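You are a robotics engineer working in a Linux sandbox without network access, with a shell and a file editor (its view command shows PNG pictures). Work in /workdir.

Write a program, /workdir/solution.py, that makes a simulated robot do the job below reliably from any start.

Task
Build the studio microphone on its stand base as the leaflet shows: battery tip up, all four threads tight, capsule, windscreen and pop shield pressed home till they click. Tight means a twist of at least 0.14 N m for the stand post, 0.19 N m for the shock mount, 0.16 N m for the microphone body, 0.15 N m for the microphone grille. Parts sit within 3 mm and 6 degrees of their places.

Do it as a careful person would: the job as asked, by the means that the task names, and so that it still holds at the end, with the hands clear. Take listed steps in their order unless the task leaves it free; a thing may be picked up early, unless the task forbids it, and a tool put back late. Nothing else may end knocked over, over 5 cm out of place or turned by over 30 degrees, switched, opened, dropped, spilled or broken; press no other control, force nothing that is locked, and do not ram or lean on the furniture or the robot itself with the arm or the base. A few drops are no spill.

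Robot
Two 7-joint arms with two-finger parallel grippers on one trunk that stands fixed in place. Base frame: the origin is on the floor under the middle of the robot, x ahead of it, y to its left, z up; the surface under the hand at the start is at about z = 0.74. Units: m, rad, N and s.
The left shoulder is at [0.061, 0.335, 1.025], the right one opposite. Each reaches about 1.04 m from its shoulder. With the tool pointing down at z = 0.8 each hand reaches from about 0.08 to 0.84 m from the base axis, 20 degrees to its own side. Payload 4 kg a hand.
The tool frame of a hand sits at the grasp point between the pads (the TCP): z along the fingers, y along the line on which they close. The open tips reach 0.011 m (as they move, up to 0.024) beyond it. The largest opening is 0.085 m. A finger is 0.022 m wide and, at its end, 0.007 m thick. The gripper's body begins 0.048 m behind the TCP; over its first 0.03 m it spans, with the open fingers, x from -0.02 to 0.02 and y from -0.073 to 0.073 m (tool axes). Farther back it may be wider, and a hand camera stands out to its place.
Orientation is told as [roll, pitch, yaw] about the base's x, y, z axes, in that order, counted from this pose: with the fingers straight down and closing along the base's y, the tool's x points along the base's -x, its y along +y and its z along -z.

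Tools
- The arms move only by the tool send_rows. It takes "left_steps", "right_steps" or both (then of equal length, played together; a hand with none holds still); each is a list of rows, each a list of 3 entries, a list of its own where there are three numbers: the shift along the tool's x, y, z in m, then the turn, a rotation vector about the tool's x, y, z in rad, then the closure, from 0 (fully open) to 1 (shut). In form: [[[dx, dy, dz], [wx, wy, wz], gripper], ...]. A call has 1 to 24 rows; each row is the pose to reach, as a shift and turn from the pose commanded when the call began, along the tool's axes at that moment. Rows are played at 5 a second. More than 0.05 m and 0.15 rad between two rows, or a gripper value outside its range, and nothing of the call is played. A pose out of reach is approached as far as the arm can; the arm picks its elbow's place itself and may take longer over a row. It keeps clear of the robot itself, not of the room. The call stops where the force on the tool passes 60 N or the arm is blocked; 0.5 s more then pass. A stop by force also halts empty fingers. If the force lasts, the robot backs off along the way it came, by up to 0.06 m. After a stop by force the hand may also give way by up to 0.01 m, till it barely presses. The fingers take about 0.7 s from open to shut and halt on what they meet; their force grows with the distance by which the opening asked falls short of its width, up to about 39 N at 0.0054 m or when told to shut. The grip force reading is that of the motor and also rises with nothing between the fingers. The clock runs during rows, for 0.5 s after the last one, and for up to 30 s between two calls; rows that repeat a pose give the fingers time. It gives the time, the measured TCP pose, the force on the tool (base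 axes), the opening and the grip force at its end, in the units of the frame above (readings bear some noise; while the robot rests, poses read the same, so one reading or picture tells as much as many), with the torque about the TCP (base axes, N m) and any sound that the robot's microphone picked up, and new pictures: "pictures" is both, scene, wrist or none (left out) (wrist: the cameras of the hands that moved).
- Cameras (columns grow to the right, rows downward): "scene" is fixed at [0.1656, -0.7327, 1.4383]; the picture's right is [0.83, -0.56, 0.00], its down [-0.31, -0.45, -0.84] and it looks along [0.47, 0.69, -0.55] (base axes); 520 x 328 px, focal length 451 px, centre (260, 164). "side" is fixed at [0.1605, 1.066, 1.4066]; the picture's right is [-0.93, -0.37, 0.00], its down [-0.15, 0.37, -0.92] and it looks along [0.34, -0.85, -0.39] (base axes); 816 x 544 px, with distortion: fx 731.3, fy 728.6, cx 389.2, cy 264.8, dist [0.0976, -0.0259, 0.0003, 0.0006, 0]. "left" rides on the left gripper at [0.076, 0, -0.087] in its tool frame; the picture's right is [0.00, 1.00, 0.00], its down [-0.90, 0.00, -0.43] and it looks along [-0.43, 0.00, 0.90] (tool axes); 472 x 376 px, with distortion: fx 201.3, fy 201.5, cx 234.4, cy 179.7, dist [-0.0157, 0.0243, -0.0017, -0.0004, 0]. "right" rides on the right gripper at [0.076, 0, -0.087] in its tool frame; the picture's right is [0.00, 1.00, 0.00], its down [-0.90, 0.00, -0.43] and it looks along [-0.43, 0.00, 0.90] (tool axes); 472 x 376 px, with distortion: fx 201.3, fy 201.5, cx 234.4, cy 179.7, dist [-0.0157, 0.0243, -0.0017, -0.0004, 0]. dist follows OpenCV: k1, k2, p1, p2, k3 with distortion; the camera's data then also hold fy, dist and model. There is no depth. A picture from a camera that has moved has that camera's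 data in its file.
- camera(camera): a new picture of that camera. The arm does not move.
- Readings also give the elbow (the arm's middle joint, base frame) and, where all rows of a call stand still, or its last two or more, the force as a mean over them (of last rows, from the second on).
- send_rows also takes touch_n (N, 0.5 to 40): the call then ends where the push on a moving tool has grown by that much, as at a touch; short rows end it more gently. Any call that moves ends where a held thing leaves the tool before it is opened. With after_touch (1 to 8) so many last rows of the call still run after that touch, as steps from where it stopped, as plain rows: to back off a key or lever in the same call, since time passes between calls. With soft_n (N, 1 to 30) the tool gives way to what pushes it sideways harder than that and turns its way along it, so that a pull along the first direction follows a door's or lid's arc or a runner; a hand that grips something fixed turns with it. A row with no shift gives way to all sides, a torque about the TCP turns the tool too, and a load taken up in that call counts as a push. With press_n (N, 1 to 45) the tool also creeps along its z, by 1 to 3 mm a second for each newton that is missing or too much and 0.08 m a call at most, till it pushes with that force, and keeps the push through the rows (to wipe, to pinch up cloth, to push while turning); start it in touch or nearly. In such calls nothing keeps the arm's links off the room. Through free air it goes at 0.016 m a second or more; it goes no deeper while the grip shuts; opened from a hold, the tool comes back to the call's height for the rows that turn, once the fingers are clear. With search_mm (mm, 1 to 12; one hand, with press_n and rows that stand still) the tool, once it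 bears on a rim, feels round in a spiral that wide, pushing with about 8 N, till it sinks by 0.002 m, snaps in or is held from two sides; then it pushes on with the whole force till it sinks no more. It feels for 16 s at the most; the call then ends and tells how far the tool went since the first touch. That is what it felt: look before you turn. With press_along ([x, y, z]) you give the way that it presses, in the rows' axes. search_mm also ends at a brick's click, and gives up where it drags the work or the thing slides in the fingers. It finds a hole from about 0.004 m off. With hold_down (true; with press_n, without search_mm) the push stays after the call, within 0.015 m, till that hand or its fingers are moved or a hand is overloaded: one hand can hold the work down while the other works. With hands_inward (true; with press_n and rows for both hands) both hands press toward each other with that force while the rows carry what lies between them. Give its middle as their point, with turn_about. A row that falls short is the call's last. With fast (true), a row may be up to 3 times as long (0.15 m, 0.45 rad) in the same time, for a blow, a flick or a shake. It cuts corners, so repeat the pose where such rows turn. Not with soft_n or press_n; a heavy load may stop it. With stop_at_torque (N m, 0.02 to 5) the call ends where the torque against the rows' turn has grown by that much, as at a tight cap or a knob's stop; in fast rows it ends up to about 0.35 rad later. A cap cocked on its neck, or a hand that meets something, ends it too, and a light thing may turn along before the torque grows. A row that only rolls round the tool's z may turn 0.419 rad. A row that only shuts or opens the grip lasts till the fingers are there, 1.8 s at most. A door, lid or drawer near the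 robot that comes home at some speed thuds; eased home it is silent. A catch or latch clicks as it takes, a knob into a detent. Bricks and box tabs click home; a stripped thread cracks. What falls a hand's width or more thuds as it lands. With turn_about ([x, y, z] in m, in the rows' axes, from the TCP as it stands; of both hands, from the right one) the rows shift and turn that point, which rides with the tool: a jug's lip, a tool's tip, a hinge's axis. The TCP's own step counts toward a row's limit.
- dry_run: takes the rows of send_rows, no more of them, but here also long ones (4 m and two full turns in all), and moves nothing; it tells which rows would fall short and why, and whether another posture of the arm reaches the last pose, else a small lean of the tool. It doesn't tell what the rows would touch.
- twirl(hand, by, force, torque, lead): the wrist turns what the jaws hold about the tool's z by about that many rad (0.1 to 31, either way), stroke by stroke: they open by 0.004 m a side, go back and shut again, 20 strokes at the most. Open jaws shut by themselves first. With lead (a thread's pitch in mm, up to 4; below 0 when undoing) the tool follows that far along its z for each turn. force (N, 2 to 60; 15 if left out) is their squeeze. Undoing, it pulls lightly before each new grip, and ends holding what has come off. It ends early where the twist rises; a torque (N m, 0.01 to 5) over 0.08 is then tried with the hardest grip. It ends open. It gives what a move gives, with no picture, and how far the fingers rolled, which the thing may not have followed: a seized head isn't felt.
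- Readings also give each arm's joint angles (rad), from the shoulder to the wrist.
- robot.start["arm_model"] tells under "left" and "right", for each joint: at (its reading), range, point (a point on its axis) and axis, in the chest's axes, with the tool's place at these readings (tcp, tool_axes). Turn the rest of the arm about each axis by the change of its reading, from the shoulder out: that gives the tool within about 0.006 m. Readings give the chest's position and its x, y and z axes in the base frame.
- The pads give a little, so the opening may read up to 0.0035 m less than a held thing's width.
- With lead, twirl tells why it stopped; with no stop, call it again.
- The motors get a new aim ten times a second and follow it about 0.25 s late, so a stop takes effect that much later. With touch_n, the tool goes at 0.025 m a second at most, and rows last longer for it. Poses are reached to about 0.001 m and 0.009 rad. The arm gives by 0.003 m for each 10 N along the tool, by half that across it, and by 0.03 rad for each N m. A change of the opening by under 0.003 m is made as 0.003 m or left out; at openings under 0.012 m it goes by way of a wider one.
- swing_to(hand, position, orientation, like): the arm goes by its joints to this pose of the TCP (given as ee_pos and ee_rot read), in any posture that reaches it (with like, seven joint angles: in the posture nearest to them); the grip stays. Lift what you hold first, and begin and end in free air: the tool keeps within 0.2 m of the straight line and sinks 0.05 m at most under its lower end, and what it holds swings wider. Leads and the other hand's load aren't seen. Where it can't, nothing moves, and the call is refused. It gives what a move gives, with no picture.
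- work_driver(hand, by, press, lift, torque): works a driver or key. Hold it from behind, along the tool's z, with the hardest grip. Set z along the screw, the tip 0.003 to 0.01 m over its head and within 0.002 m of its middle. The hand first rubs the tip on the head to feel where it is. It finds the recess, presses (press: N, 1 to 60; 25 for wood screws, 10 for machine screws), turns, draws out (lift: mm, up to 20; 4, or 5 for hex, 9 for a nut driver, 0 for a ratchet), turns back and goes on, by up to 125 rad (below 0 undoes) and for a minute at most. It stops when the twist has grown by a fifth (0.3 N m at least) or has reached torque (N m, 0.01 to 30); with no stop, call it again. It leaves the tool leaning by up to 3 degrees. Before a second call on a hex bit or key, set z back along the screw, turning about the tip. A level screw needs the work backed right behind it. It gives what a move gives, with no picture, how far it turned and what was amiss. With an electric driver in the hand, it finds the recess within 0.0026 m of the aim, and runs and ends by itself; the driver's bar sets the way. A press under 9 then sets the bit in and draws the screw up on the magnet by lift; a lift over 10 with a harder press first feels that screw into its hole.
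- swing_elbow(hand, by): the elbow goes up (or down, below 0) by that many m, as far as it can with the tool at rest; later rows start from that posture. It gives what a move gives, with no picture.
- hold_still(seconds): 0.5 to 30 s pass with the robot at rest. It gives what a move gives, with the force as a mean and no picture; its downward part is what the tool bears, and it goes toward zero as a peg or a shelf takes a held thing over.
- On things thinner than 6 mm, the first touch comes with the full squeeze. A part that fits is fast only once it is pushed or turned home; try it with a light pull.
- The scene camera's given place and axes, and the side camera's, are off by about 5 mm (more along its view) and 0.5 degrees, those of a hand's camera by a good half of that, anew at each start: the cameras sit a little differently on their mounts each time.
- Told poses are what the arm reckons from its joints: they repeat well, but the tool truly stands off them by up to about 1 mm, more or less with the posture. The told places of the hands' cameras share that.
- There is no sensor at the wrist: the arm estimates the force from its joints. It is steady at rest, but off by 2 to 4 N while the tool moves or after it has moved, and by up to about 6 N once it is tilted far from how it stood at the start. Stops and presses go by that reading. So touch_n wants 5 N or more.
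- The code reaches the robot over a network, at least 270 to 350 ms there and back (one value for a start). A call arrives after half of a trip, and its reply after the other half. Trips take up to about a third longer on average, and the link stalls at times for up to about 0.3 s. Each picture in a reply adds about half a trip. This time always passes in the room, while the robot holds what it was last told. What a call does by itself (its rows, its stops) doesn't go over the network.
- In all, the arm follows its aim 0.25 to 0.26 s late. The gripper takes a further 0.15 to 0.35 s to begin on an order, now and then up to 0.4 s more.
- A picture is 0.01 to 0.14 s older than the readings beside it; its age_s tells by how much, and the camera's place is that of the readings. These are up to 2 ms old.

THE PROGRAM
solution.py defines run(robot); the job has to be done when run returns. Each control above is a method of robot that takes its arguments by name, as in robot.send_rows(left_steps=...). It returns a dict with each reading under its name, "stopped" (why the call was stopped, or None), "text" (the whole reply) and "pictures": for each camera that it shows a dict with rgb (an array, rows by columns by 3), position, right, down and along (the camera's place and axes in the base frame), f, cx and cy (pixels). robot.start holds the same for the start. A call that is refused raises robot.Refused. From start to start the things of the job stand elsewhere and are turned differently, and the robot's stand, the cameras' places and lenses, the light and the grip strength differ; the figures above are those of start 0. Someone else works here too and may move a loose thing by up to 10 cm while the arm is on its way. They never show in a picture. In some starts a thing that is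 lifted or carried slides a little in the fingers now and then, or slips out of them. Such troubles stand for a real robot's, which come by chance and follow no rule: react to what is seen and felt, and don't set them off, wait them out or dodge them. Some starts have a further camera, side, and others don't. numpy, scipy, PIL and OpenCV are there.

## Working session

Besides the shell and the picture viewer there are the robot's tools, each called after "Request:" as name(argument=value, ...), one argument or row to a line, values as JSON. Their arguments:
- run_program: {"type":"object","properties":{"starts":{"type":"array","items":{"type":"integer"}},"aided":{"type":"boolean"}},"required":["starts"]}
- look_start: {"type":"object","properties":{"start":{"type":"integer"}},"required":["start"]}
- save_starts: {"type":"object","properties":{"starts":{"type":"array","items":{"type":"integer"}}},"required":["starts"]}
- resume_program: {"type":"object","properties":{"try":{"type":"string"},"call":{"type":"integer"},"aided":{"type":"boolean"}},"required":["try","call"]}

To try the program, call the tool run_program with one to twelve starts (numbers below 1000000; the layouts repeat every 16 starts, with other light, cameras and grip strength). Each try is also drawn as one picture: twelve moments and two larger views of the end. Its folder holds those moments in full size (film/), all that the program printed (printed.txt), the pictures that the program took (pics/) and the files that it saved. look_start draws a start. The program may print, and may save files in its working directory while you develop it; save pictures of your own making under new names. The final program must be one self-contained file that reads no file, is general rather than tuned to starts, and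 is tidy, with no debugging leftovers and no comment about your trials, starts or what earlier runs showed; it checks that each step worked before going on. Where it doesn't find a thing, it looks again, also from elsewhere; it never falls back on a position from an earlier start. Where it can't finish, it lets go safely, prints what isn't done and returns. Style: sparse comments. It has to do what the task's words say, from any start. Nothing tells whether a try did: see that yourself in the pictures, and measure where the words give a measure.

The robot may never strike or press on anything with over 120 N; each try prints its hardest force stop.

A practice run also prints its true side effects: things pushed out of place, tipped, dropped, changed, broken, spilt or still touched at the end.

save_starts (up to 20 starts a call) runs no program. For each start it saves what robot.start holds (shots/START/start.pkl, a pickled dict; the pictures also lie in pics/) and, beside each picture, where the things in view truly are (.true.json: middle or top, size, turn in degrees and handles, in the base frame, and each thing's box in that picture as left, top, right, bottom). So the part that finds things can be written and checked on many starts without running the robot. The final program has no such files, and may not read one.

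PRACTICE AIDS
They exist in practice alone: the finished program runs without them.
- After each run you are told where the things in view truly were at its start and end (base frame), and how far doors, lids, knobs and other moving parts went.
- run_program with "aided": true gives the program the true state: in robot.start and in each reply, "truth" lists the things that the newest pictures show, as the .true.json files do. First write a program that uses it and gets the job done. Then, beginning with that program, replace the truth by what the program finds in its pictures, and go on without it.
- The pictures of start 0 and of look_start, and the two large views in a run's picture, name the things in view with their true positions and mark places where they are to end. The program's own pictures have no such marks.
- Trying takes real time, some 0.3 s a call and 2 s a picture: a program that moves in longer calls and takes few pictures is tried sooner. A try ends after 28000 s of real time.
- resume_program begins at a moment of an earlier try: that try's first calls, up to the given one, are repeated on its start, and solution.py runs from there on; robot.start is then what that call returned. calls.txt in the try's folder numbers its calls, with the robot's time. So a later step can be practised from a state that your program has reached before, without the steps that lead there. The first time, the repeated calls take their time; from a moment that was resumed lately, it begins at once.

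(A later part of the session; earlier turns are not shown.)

```bash
cd /workdir && ls . src dev && wc -l src/*.py && cat dev/mk.sh
```

```text
.:
__pycache__
dev
pics
runs
shots
solution.py
src
start0
surv

dev:
B.pkl
__pycache__
_sol.py
bcrop.py
bench.py
board0.py
bshow.py
dims.py
ed.py
extra_knock.py
extra_sweep.py
extra_wander.py
fit0.pkl
fit1.pkl
fit10.pkl
fit11.pkl
fit12.pkl
fit13.pkl
fit14.pkl
fit15.pkl
fit2.pkl
fit3.pkl
fit4.pkl
fit5.pkl
fit6.pkl
fit7.pkl
fit8.pkl
fit9.pkl
hook.py
jumps.py
lab0.pkl
lab1.pkl
lab10.pkl
lab11.pkl
lab12.pkl
lab13.pkl
lab14.pkl
lab15.pkl
lab2.pkl
lab3.pkl
lab4.pkl
lab5.pkl
lab6.pkl
lab7.pkl
lab8.pkl
lab9.pkl
label.py
mat0.pkl
mat1.pkl
mat10.pkl
mat11.pkl
mat12.pkl
mat13.pkl
mat14.pkl
mat15.pkl
mat2.pkl
mat3.pkl
mat4.pkl
mat5.pkl
mat6.pkl
mat7.pkl
mat8.pkl
mat9.pkl
mdbg.py
mk.sh
mock.py
mont.py
moves.py
mshow.py
p1.py
samples.pkl
sl.py
t1.py
t10.py
t11.py
t12.py
t2.py
t3.py
t4.py
t5.py
t6.py
t7.py
t8.py
t9.py
train.py
vlib.py
xlib.py

src:
1_model.py
2_colours.py
3_vision.py
4_scene.py
5_arm.py
6_plan.py
7_job.py
  279 src/1_model.py
   37 src/2_colours.py
  181 src/3_vision.py
  296 src/4_scene.py
  140 src/5_arm.py
  273 src/6_plan.py
  472 src/7_job.py
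 1678 total
#!/bin/bash
# mk.sh [clean | state.pkl]
cd /workdir; cat src/[0-9]*.py > solution.py
if [ "$1" != clean ]; then echo -e "\nRESUME='$1'" >> solution.py; cat dev/hook.py >> solution.py; [ -f dev/extra.py ] && cat dev/extra.py >> solution.py; fi
python3 -m py_compile solution.py && wc -l solution.py
```

```bash
cd /workdir && cat src/1_model.py && cat src/3_vision.py
```

```text
"""Build the studio microphone on its stand base.

The wrist cameras find the parts by fitting solid models to the colours they see. The base is
set flat on the free strip of desk; each part is stood up, taken from above, and screwed or
pressed onto it. Lengths are in metres, except in the tables of shapes, which are in mm.
"""
from contextlib import suppress
from dataclasses import dataclass

import cv2
import numpy as np
from scipy.spatial.transform import Rotation

DESK, MAT, TRUNK = 0.740, 0.752, 0.15
UP = np.array([0.0, 0.0, 1.0])
TOOL_DOWN = np.diag([-1.0, 1.0, -1.0])
SIDES = {"left": 1, "right": -1}
ROUND = np.arange(0, 360, 15)


class Trouble(Exception):
    """A step did not work."""


class Slipped(Trouble):
    """A part has left the fingers."""


class NoWay(Trouble):
    """No route leads to a pose."""


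# ---------------------------------------------------------------- geometry

def norm(v):
    return np.linalg.norm(v, axis=-1)


def unit(v):
    return v / np.maximum(norm(v), 1e-9)[..., None]


def turn(vector):
    return Rotation.from_rotvec(vector).as_matrix()


def angle_between(a, b):
    return np.arccos(np.clip(np.sum(a * b, axis=-1), -1, 1))


def swing(a, b):
    """The shortest turn from direction a to direction b, as a rotation vector."""
    return unit(np.cross(a, b)) * angle_between(a, b)


def rolled(R, angle):
    return R @ turn(UP * np.asarray(angle)[..., None])


def heading(angle):
    return np.stack([np.cos(angle), np.sin(angle), np.zeros_like(angle)], axis=-1)


def frame(z, x):
    """Axes with the given z, and x as near to the given one as can be."""
    z, x = np.broadcast_arrays(unit(z), x)
    y = unit(np.cross(z, x))
    return np.stack([np.cross(y, z), y, z], axis=-1)


def placed(points, p, R):
    return points @ np.swapaxes(R, -1, -2) + p[..., None, :]


def placed_spheres(spheres, p, R):
    centres = placed(spheres[..., :3], p, R)
    return np.concatenate([centres, np.broadcast_to(spheres[..., 3:], (*centres.shape[:-1], 1))], -1)


def grid(*axes):
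    return np.stack(np.meshgrid(*axes, indexing="ij"), axis=-1).reshape(-1, len(axes))


def climb(score, steps, halvings):
    """Pattern search from zero; score takes a batch of parameter vectors."""
    best = np.zeros(len(steps))
    top = score(best[None])[0]
    moves = np.concatenate([np.diag(steps), -np.diag(steps)])
    for _ in range(halvings + 1):
        for _ in range(12):
            gains = score(best + moves) - top
            if gains.max() <= 0:
                break
            joint = best + moves.T @ np.maximum(gains, 0) / gains.max()
            joint_gain = score(joint[None])[0] - top
            best = joint if joint_gain > gains.max() else best + moves[gains.argmax()]
            top += max(joint_gain, gains.max())
        moves = moves / 2
    return best, top


# ---------------------------------------------------------------- shapes

(UNKNOWN, WOOD, TEAL, PAPER, GREY, BLACK, CORD, STEEL, BRASS, GOLD, WHITE, GREEN, MESH,
 FOAM, MIRROR) = range(15)
METALS = [STEEL, BRASS, GOLD]


class Piece:
    """A convex solid of one material: an upright cylinder, or a box if it has half sizes."""

    def __init__(self, material, low, high, size, top=None, at=(0, 0), across=False):
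        self.material, self.round = material, np.isscalar(size)
        self.span, self.size, self.top = np.array([low, high]), size, top
        self.centre = np.array([*at, (low + high) / 2]) / 1000
        self.axes = np.eye(3)[:, [1, 2, 0]] if across else np.eye(3)
        self.half = np.array([*np.broadcast_to(size, 2), (high - low) / 2]) / 1000
        if self.round:
            outline = heading(np.linspace(0, 2 * np.pi, 40 if size > 30 else 20, endpoint=False))
        else:
            outline = grid([-1, 1], [-1, 1], [0])
        taper = 1 if top is None else top / size
        self.ends = (outline - UP) * self.half, (outline * taper + UP) * self.half

    def cut(self, lift, floor, ceiling):
        """What lies between two heights of the cylinder once it is lifted, or None."""
        span = self.span + 1000 * lift
        if span[1] > 1000 * floor + 0.5 and span[0] < 1000 * ceiling + 0.5:
            return Piece(self.material, *np.clip(span, 1000 * floor, 1000 * ceiling), self.size, self.top)
        return None

    def points(self, spacing=1.0):
        share = np.linspace(0, 1, 2 + int(2 * self.half[2] / spacing))[:, None, None]
        points = (self.ends[0] * (1 - share) + self.ends[1] * share).reshape(-1, 3)
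        return placed(points, self.centre, self.axes)

    def distance(self, points):
        q = np.abs((points - self.centre) @ self.axes)
        if self.round:
            q[..., 0], q[..., 1] = np.hypot(q[..., 0], q[..., 1]), -1
        q -= self.half
        return norm(np.maximum(q, 0)) + np.minimum(q.max(axis=-1), 0)


class Thing:
    """Pieces stacked along z from the thing's bottom; p and R place it, p is None if lost."""

    def __init__(self, name, pieces):
        self.name, self.p, self.R = name, None, np.eye(3)
        self.grip, self.stood = GRIPS.get(name), []
        self.shape(pieces)

    def shape(self, pieces):
        self.pieces = pieces
        corners = [piece.points() for piece in pieces]
        self.corners = np.concatenate(corners)
        self.cuts = np.cumsum([0] + [len(c) for c in corners])
        self.levels = np.array([piece.centre[2] for piece in pieces])
        self.solids = [piece for piece in pieces if piece.half[2] > 0]
        self.cue = max(self.solids, key=lambda piece: piece.half[0] * piece.half[1:].max())
        self.skin = np.concatenate([piece.points(0.008) for piece in self.solids])
        self.length = self.corners[:, 2].max()
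        self.radius = norm(self.corners[:, :2]).max()
        self.round = all(piece.round for piece in pieces)

    @property
    def axis(self):
        return self.R[:, 2]

    @property
    def middle(self):
        return self.p + self.axis * self.length / 2

    def moved_by(self, p, R):
        """How far its ends would be from where they are."""
        return max(norm(p - self.p), norm(p - self.p + (R[:, 2] - self.axis) * self.length))

    def distance(self, points):
        """Signed distance of points; beyond a few centimetres only a lower bound."""
        result = norm(points - self.middle) - np.hypot(self.radius, self.length / 2)
        near = result < 0.08
        local = (points[near] - self.p) @ self.R
        result[near] = np.min([piece.distance(local) for piece in self.solids], axis=0)
        return result


SOCKET_REACH, DISC_TOP = 0.054, 0.012
SHAPES = {
    "base": [Piece(GREY, 0, 12, 69.5), Piece(GREY, 12, 26, 13), Piece(STEEL, 26, 36, 4.7),
             Piece(BLACK, 12, 34, (8, 11), at=(54, 0)), Piece(STEEL, 34, 34, (8, 11), at=(54, 0)),
             Piece(BLACK, 34.1, 34.1, (2.5, 5.5), at=(54, 0))],
    "post": [Piece(BLACK, 0, 0, 5), Piece(STEEL, 0, 42, 11), Piece(STEEL, 42, 52, 4.7)],
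    "shock mount": [Piece(BLACK, 0, 11, 20), Piece(BLACK, 11, 34, 27.3), Piece(CORD, 34, 34, 25),
                    Piece(BLACK, 34.1, 34.1, 17)],
    "body": [Piece(STEEL, 0, 19, 13.5), Piece(BRASS, 19, 40, 22), Piece(BLACK, 40, 43, 22),
             Piece(BRASS, 43, 68, 22), Piece(GOLD, 68, 78, 18), Piece(BLACK, 78, 78, 7.5)],
    "battery": [Piece(GREEN, 0, 36, 7), Piece(WHITE, 36, 50, 7)],
    "capsule": [Piece(BLACK, 0, 0, 6), Piece(WHITE, 0, 22, 13.2), Piece(GOLD, 22, 34, 12)],
    "grille": [Piece(BLACK, 0, 0, 18.5), Piece(STEEL, 0, 11, 20.7), Piece(MESH, 11, 48, 21.4),
               Piece(MESH, 48, 56, 21.4, top=12)],
    "windscreen": [Piece(BLACK, 0, 0, 18), Piece(FOAM, 0, 45, 28.5), Piece(FOAM, 45, 55, 28.5, top=23)],
    "pop shield": [Piece(STEEL, 0, 18, (2.5, 5.5)), Piece(BLACK, 18, 58, (6, 9)),
                   Piece(BLACK, 58, 138, 3), Piece(BLACK, 174, 182, 40, across=True)],
}

# In mm: the width at the grip, where the fingertips are in a grip from above, and the heights
# at which a slanted grip may cross the axis.
GRIPS = {
    "base": (26, 15, ()),
    "post": (22, 20, (22, 29)),
    "shock mount": (54, 13, (22,)),
    "body": (44, 42, (42, 33, 52)),
    "battery": (14, 28, (26, 18, 34)),
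    "capsule": (26.5, 6, (15,)),
    "grille": (43, 18, (26, 34)),
    "windscreen": (57, 18, (26, 34)),
    "pop shield": (18, None, (38, 44)),
}
NECK_WIDTH, NECK_LEVELS, FOAM_SQUEEZE = 6, (122, 98, 74), 0.008


@dataclass
class Seat:
    bottom: float       # of the seated part, over the bottom of the base
    joint: float        # the height from which the part shows
    inside: float       # this near its seat, the part has passed every rim
    pitch: float = 0.0  # of its thread, in mm
    push: float = 0.0   # a force that makes it click home
    feeler: float = 0.0  # the opening at which the fingertips land on its top


SEATS = {
    "post": Seat(0.026, 0.026, 0.0075, pitch=1.7),
    "shock mount": Seat(0.068, 0.068, 0.0075, pitch=1.7, feeler=0.048),
    "body": Seat(0.085, 0.102, 0.014, pitch=1.5),
    "battery": Seat(0.127, 0.163, 0.03),
    "capsule": Seat(0.163, 0.163, 0.011, push=36),
    "grille": Seat(0.155, 0.155, 0.005, pitch=1.2),
    "windscreen": Seat(0.1665, 0.1665, 0.06, push=20),
    "pop shield": Seat(0.016, 0.034, 0.005, push=30),
}

# The mat's own axes: x from its front edge toward the leaflet, y to the left, z from its top.
MAT_HALF_WIDTH, DESK_EDGE = 0.275, -0.23
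LEAFLET_FOOT, LEAFLET_HALF_WIDTH, LEAFLET_LEAN = 0.25, 0.215, np.radians(32)
LEAFLET_TOP, OTHER_LEAFLETS, WALL = 0.28, 0.36, 0.47
BESIDE_MAT, CLUTTER_TOP = 0.33, 0.01
CELL = 0.005
DESK_CELLS = np.arange(DESK_EDGE, 0.36, CELL), np.arange(-0.65, 0.65, CELL)
FIXTURES = {
    "small ring": ((0.035, -0.126, 0), [Piece(WHITE, 0, 16, 12), Piece(BLACK, 16, 16, 7)]),
    "large ring": ((0.115, 0.129, 0), [Piece(WHITE, 0, 16, 20.5), Piece(TEAL, 16, 16, 14)]),
    "holder": ((0.124, 0.228, 0), [Piece(WHITE, 0, 17, (10, 15))]),
}

WIDEST = 0.085
CAMERA_PLACE, CAMERA_AXES = np.array([0.076, 0.0, -0.087]), frame(np.array([-0.43, 0.0, 0.903]), [0, 1, 0])

# Rows of x, y, z in the tool's axes and a radius; a finger's are from the inner edge of its tip.
FINGER = np.array([(x * side, y, z, 0) for side in (-1, 0, 1) for x, y, z in (
    (11, 0, 0), (11, 7, 0), (11, 0, -18), (11, 8, -14), (11, 0, -36), (12, 15, -24),
    (14, 20, -38), (14, 31, -50), (14, 31, -64), (20, 10, -56))]) / 1000
PALM = np.array([(0, y, -68, 21) for y in (-45, -22, 0, 22, 45)]
                + [(0, 0, z, 42) for z in (-100, -125)]
                + [(0, 0, z, 52) for z in (-160, -200, -240, -280, -320)]
                + [(82, 0, -97, 23), (56, 0, -114, 12), (-41, 0, -94, 21), (-41, 0, -112, 21)]
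                + [(62, y, -155, 24) for y in (-28, 0, 28)]) / 1000


def tip_reach(gap):
    return np.sqrt(0.0575 ** 2 - (gap / 2 - 0.0057) ** 2) - 0.033


def hand_spheres(gap):
    """The hand as spheres in its tool axes, for one opening or an array of them."""
    gap = np.asarray(gap, float)[..., None, None]
    finger = FINGER + gap / 2 * [0, 1, 0, 0] + tip_reach(gap) * [0, 0, 1, 0]
    palm = np.broadcast_to(PALM, (*finger.shape[:-2], *PALM.shape))
    return np.concatenate([finger, finger * [1, -1, 1, 1], palm], axis=-2)
PALM_ROW = 285
EDGE_BLUR = 1.0


class View:
    """A wrist picture, undistorted, with the odds of each material at each pixel."""

    def __init__(self, picture, correction, gap):
        self.focal = np.array([picture["f"], picture.get("fy", picture["f"])])
        self.centre = np.array([picture["cx"], picture["cy"]]) - 0.5
        self.told_p = np.array(picture["position"])
        self.told_R = np.column_stack([picture["right"], picture["down"], picture["along"]])
        matrix = np.eye(3)
        matrix[:2] = np.column_stack([np.diag(self.focal), self.centre])
        lens = np.array(picture.get("dist", [0.0] * 5))
        rgb = np.ascontiguousarray(picture["rgb"], dtype=np.uint8)
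        self.size = np.array(rgb.shape[1::-1])
        seen = cv2.undistort(np.full(rgb.shape[:2], 255, np.uint8), matrix, lens)
        seen[PALM_ROW:] = 0
        self.p, self.R = CAMERA_PLACE, CAMERA_AXES
        for finger in hand_spheres(gap)[:-len(PALM), :3].reshape(2, -1, 3):
            outline = cv2.convexHull(self.project(finger).astype(np.int32))
            cv2.polylines(cv2.fillConvexPoly(seen, outline, 0), [outline], True, 0, 14)
        self.seen = seen == 255
        self.aim(correction)
        rgb = cv2.undistort(rgb, matrix, lens)
        self.glare = rgb[..., :2].min(axis=2) > 245
        logs = np.log(rgb.astype(np.float32) + 8)
        green = logs[..., 1]
        chroma = cv2.GaussianBlur(logs @ LOG_COLOUR_AXES.T, (0, 0), 0.7)
        grain = cv2.GaussianBlur(np.abs(green - cv2.GaussianBlur(green, (0, 0), 1.5)), (0, 0), 1.5)
        self.colour = np.dstack([chroma, green, np.log(grain + 0.02)])

    def aim(self, correction):
        """Place the camera, given its shift and turn from where it is told to be."""
        self.p = self.told_p + self.told_R @ correction[:3]
        self.R = self.told_R @ turn(correction[3:])

    def project(self, points):
        local = (points - self.p) @ self.R
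        return local[..., :2] / np.maximum(local[..., 2:], 1e-3) * self.focal + self.centre

    def sample(self, image, points):
        """The image's values where the points appear, and which of them are seen at all."""
        pixels = np.rint(self.project(points)).astype(int)
        inside = np.clip(pixels, 0, self.size - 1)
        at = inside[:, 1], inside[:, 0]
        return image[at], self.seen[at] & (inside == pixels).all(axis=1)

    def classify(self, mat):
        pixels = grid(np.arange(self.size[1]), np.arange(self.size[0]))[:, ::-1]
        rays = np.c_[(pixels - self.centre) / self.focal, np.ones(len(pixels))] @ self.R.T
        self.ground = mat.backdrop(self.p, rays).reshape(self.seen.shape)
        self.balance()
        mean, spread = COLOURS[:, 3:7], COLOURS[:, 7:]
        x = self.colour.reshape(-1, 4)
        log_density = (x ** 2 @ (-0.5 / spread ** 2).T + x @ (mean / spread ** 2).T
                       - np.sum(0.5 * (mean / spread) ** 2 + np.log(spread), axis=1))
        density = np.exp(log_density - log_density.max(axis=1, keepdims=True))
        density *= np.where(self.ground.reshape(-1, 1) == WOOD, COLOURS[:, 1], COLOURS[:, 2])
        odds = density @ (COLOURS[:, :1] == np.arange(MIRROR + 1)) + 1e-12
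        odds /= odds.sum(axis=1, keepdims=True)
        odds[:, [GREY, BLACK]] = odds[:, [GREY, BLACK]] @ [[1, 0.4], [0.2, 1]]
        odds[:, MESH] += 0.2 * odds[:, [BLACK, STEEL]].sum(axis=1)
        odds[np.ix_(self.glare.ravel(), METALS)] = 1
        odds[:, MIRROR] = (0.3 * odds[:, [*METALS, GREY, BLACK, MESH]].sum(axis=1)
                           + 0.7 * odds[:, [WOOD, TEAL]].sum(axis=1))
        self.odds = np.log(odds + 0.02).astype(np.float32).reshape(*self.seen.shape, -1)

    def balance(self):
        offsets = np.concatenate([self.colour[self.seen & (self.ground == material)][::7, :3] - usual
                                  for material, usual in GROUND_COLOURS.items()])
        if len(offsets) > 100:
            cast = np.median(offsets, axis=0)
            for reach in (0.25, 0.12):
                cast = np.median(offsets[norm(offsets[:, :2] - cast[:2]) <= reach], axis=0)
            self.colour[..., :3] -= np.nan_to_num(cast)

    def shine(self, thing, p, R):
        """Round metal mirrors the ground, except along a stripe and on an end that mirror the
        room. Returns the stripe's corners, and whether there is a stripe and such an end."""
        axis = R[:, :, 2]
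        ray = unit(p + axis * thing.length / 2 - self.p)
        along = np.sum(ray * axis, axis=1)
        dip = -along * axis[:, 2] / np.sqrt((1 - along ** 2) * (1 - axis[:, 2] ** 2) + 1e-6)
        share = np.sqrt(np.clip((1 - dip) / 2, 0, 1))
        radial, crest = thing.corners * [1, 1, 0], unit(R[:, 2:] * [1, 1, 0])
        corners = thing.corners + (1 - share)[:, None, None] * (norm(radial)[:, None] * crest - radial)
        return placed(corners, p, R), share > 0, ray[:, 2] > 2 * along * axis[:, 2]

    def paint(self, thing, p, R, margin=0):
        """For each pose: a window of the picture, and 1 + the material expected in it or 0."""
        stripes, striped, bright_end = self.shine(thing, p, R)
        pixels = self.project(np.array([placed(thing.corners, p, R), stripes]))
        counts = np.diff(thing.cuts)
        centres = np.add.reduceat(pixels, thing.cuts[:-1], axis=2) / counts[:, None]
        pixels -= EDGE_BLUR * unit(pixels - np.repeat(centres, counts, axis=2))
        low = np.clip(pixels[0].min(axis=1) - margin, 0, self.size).astype(int)
        high = np.clip(pixels[0].max(axis=1) + margin + 2, 0, self.size).astype(int)
        fixed = np.rint(np.clip(pixels - low[:, None], -2000, 2000) * 16).astype(np.int32)
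        below = np.sum((self.p - p) * R[:, :, 2], axis=1)[:, None] - thing.levels
        for k, ((u0, v0), (u1, v1)) in enumerate(zip(low, high)):
            labels = np.zeros((v1 - v0, u1 - u0), np.uint8)
            for i in np.argsort(-np.abs(below[k])) if labels.size else ():
                outline, stripe = fixed[:, k, thing.cuts[i]:thing.cuts[i + 1]]
                material = thing.pieces[i].material
                layers = [(outline, material)]
                if material in METALS:
                    end = outline.reshape(2, -1, 2)[int(below[k, i] > 0)]
                    layers = [(outline, MIRROR), *[(stripe, material)] * int(striped[k]),
                              (end, material if bright_end[k] else MIRROR)]
                for corners, label in layers:
                    cv2.fillConvexPoly(labels, cv2.convexHull(corners), 1 + label, shift=4)
            yield (slice(v0, v1), slice(u0, u1)), labels


class Mat:
    """The mat, with the leaflet that leans on it and the clutter beside it."""

    clutter = None

    def __init__(self, views):
        cells = grid(np.arange(0.25, 1.0, 0.004), np.arange(-0.7, 0.7, 0.004), [MAT])
        votes = np.zeros(len(cells))
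        samples = [view.sample(view.colour[..., :2] @ [1, 0.5], cells) for view in views]
        wood = np.percentile(np.concatenate([warmth[seen] for warmth, seen in samples]), 65)
        for warmth, seen in samples:
            votes += seen * ((warmth < wood - 0.48) * 1.0 - (warmth > wood - 0.25))
        cells, votes = cells[votes != 0], np.sign(votes[votes != 0])
        near = cells[(votes > 0) & (cells[:, 0] > 0.38)]
        if len(near) < 1500:
            raise Trouble("the mat was not found")
        guess = np.array([np.percentile(near[:, 0], 10), np.median(near[:, 1]), 0.0])

        def agreement(change):
            x, y, yaw = guess + change
            self.p, self.R = np.array([x, y, MAT]), turn(UP * yaw)
            return votes @ np.clip(0.5 - self.outside(self.local(cells)) / 0.004, 0, 1)

        best, _ = climb(lambda changes: np.array([agreement(c) for c in changes]),
                        [0.02, 0.02, 0.04], 5)
        agreement(best)
        self.leaflet_normal = np.array([-np.cos(LEAFLET_LEAN), 0, np.sin(LEAFLET_LEAN)])

    def local(self, points):
        return (points - self.p) @ self.R

    def cells(self):
        return placed(grid(*DESK_CELLS, [0]), self.p, self.R)

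    def from_clutter(self, local):
        if self.clutter is None:
            return np.ones(local.shape[:-1])
        row, column = (np.clip(np.rint((local[..., i] - cells[0]) / CELL), 0, len(cells) - 1).astype(int)
                       for i, cells in enumerate(DESK_CELLS))
        return np.maximum(self.clutter[row, column], local[..., 2] - CLUTTER_TOP)

    @staticmethod
    def outside(local):
        return np.maximum(-local[..., 0], np.abs(local[..., 1]) - MAT_HALF_WIDTH)

    def height(self, points):
        return np.where(self.outside(self.local(points)) < 0.001, MAT, DESK)

    def before_leaflet(self, local):
        return (local - [LEAFLET_FOOT, 0, 0]) @ self.leaflet_normal

    def backdrop(self, origin, rays):
        """The material that each ray meets where no part is in the way."""
        origin, rays = self.local(origin), rays @ self.R
        hits = origin + rays * (origin[2] / np.maximum(-rays[:, 2:], 1e-6))
        ground = np.where(self.outside(hits) < 0, TEAL, WOOD)
        back = np.where(np.abs(hits[:, 1]) < LEAFLET_HALF_WIDTH, LEAFLET_FOOT, WALL)
        ground[(hits[:, 0] < DESK_EDGE) | (hits[:, 0] > back) | (np.abs(hits[:, 1]) > 0.65)] = UNKNOWN
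        on_desk = hits + rays * ((MAT - DESK) / np.maximum(-rays[:, 2:], 1e-6))
        edge = np.minimum(self.outside(hits), self.outside(on_desk)) < 0.003
        ground[(edge & (self.outside(hits) > -0.003)) | (self.from_clutter(hits) < 0.012)] = UNKNOWN
        closing = np.maximum(-rays @ self.leaflet_normal, 1e-6)
        hits = origin + rays * (self.before_leaflet(origin) / closing)[:, None]
        ground[(np.abs(hits[:, 1]) < LEAFLET_HALF_WIDTH) & (np.abs(hits[:, 2] - 0.135) < 0.135)] = PAPER
        return ground
```

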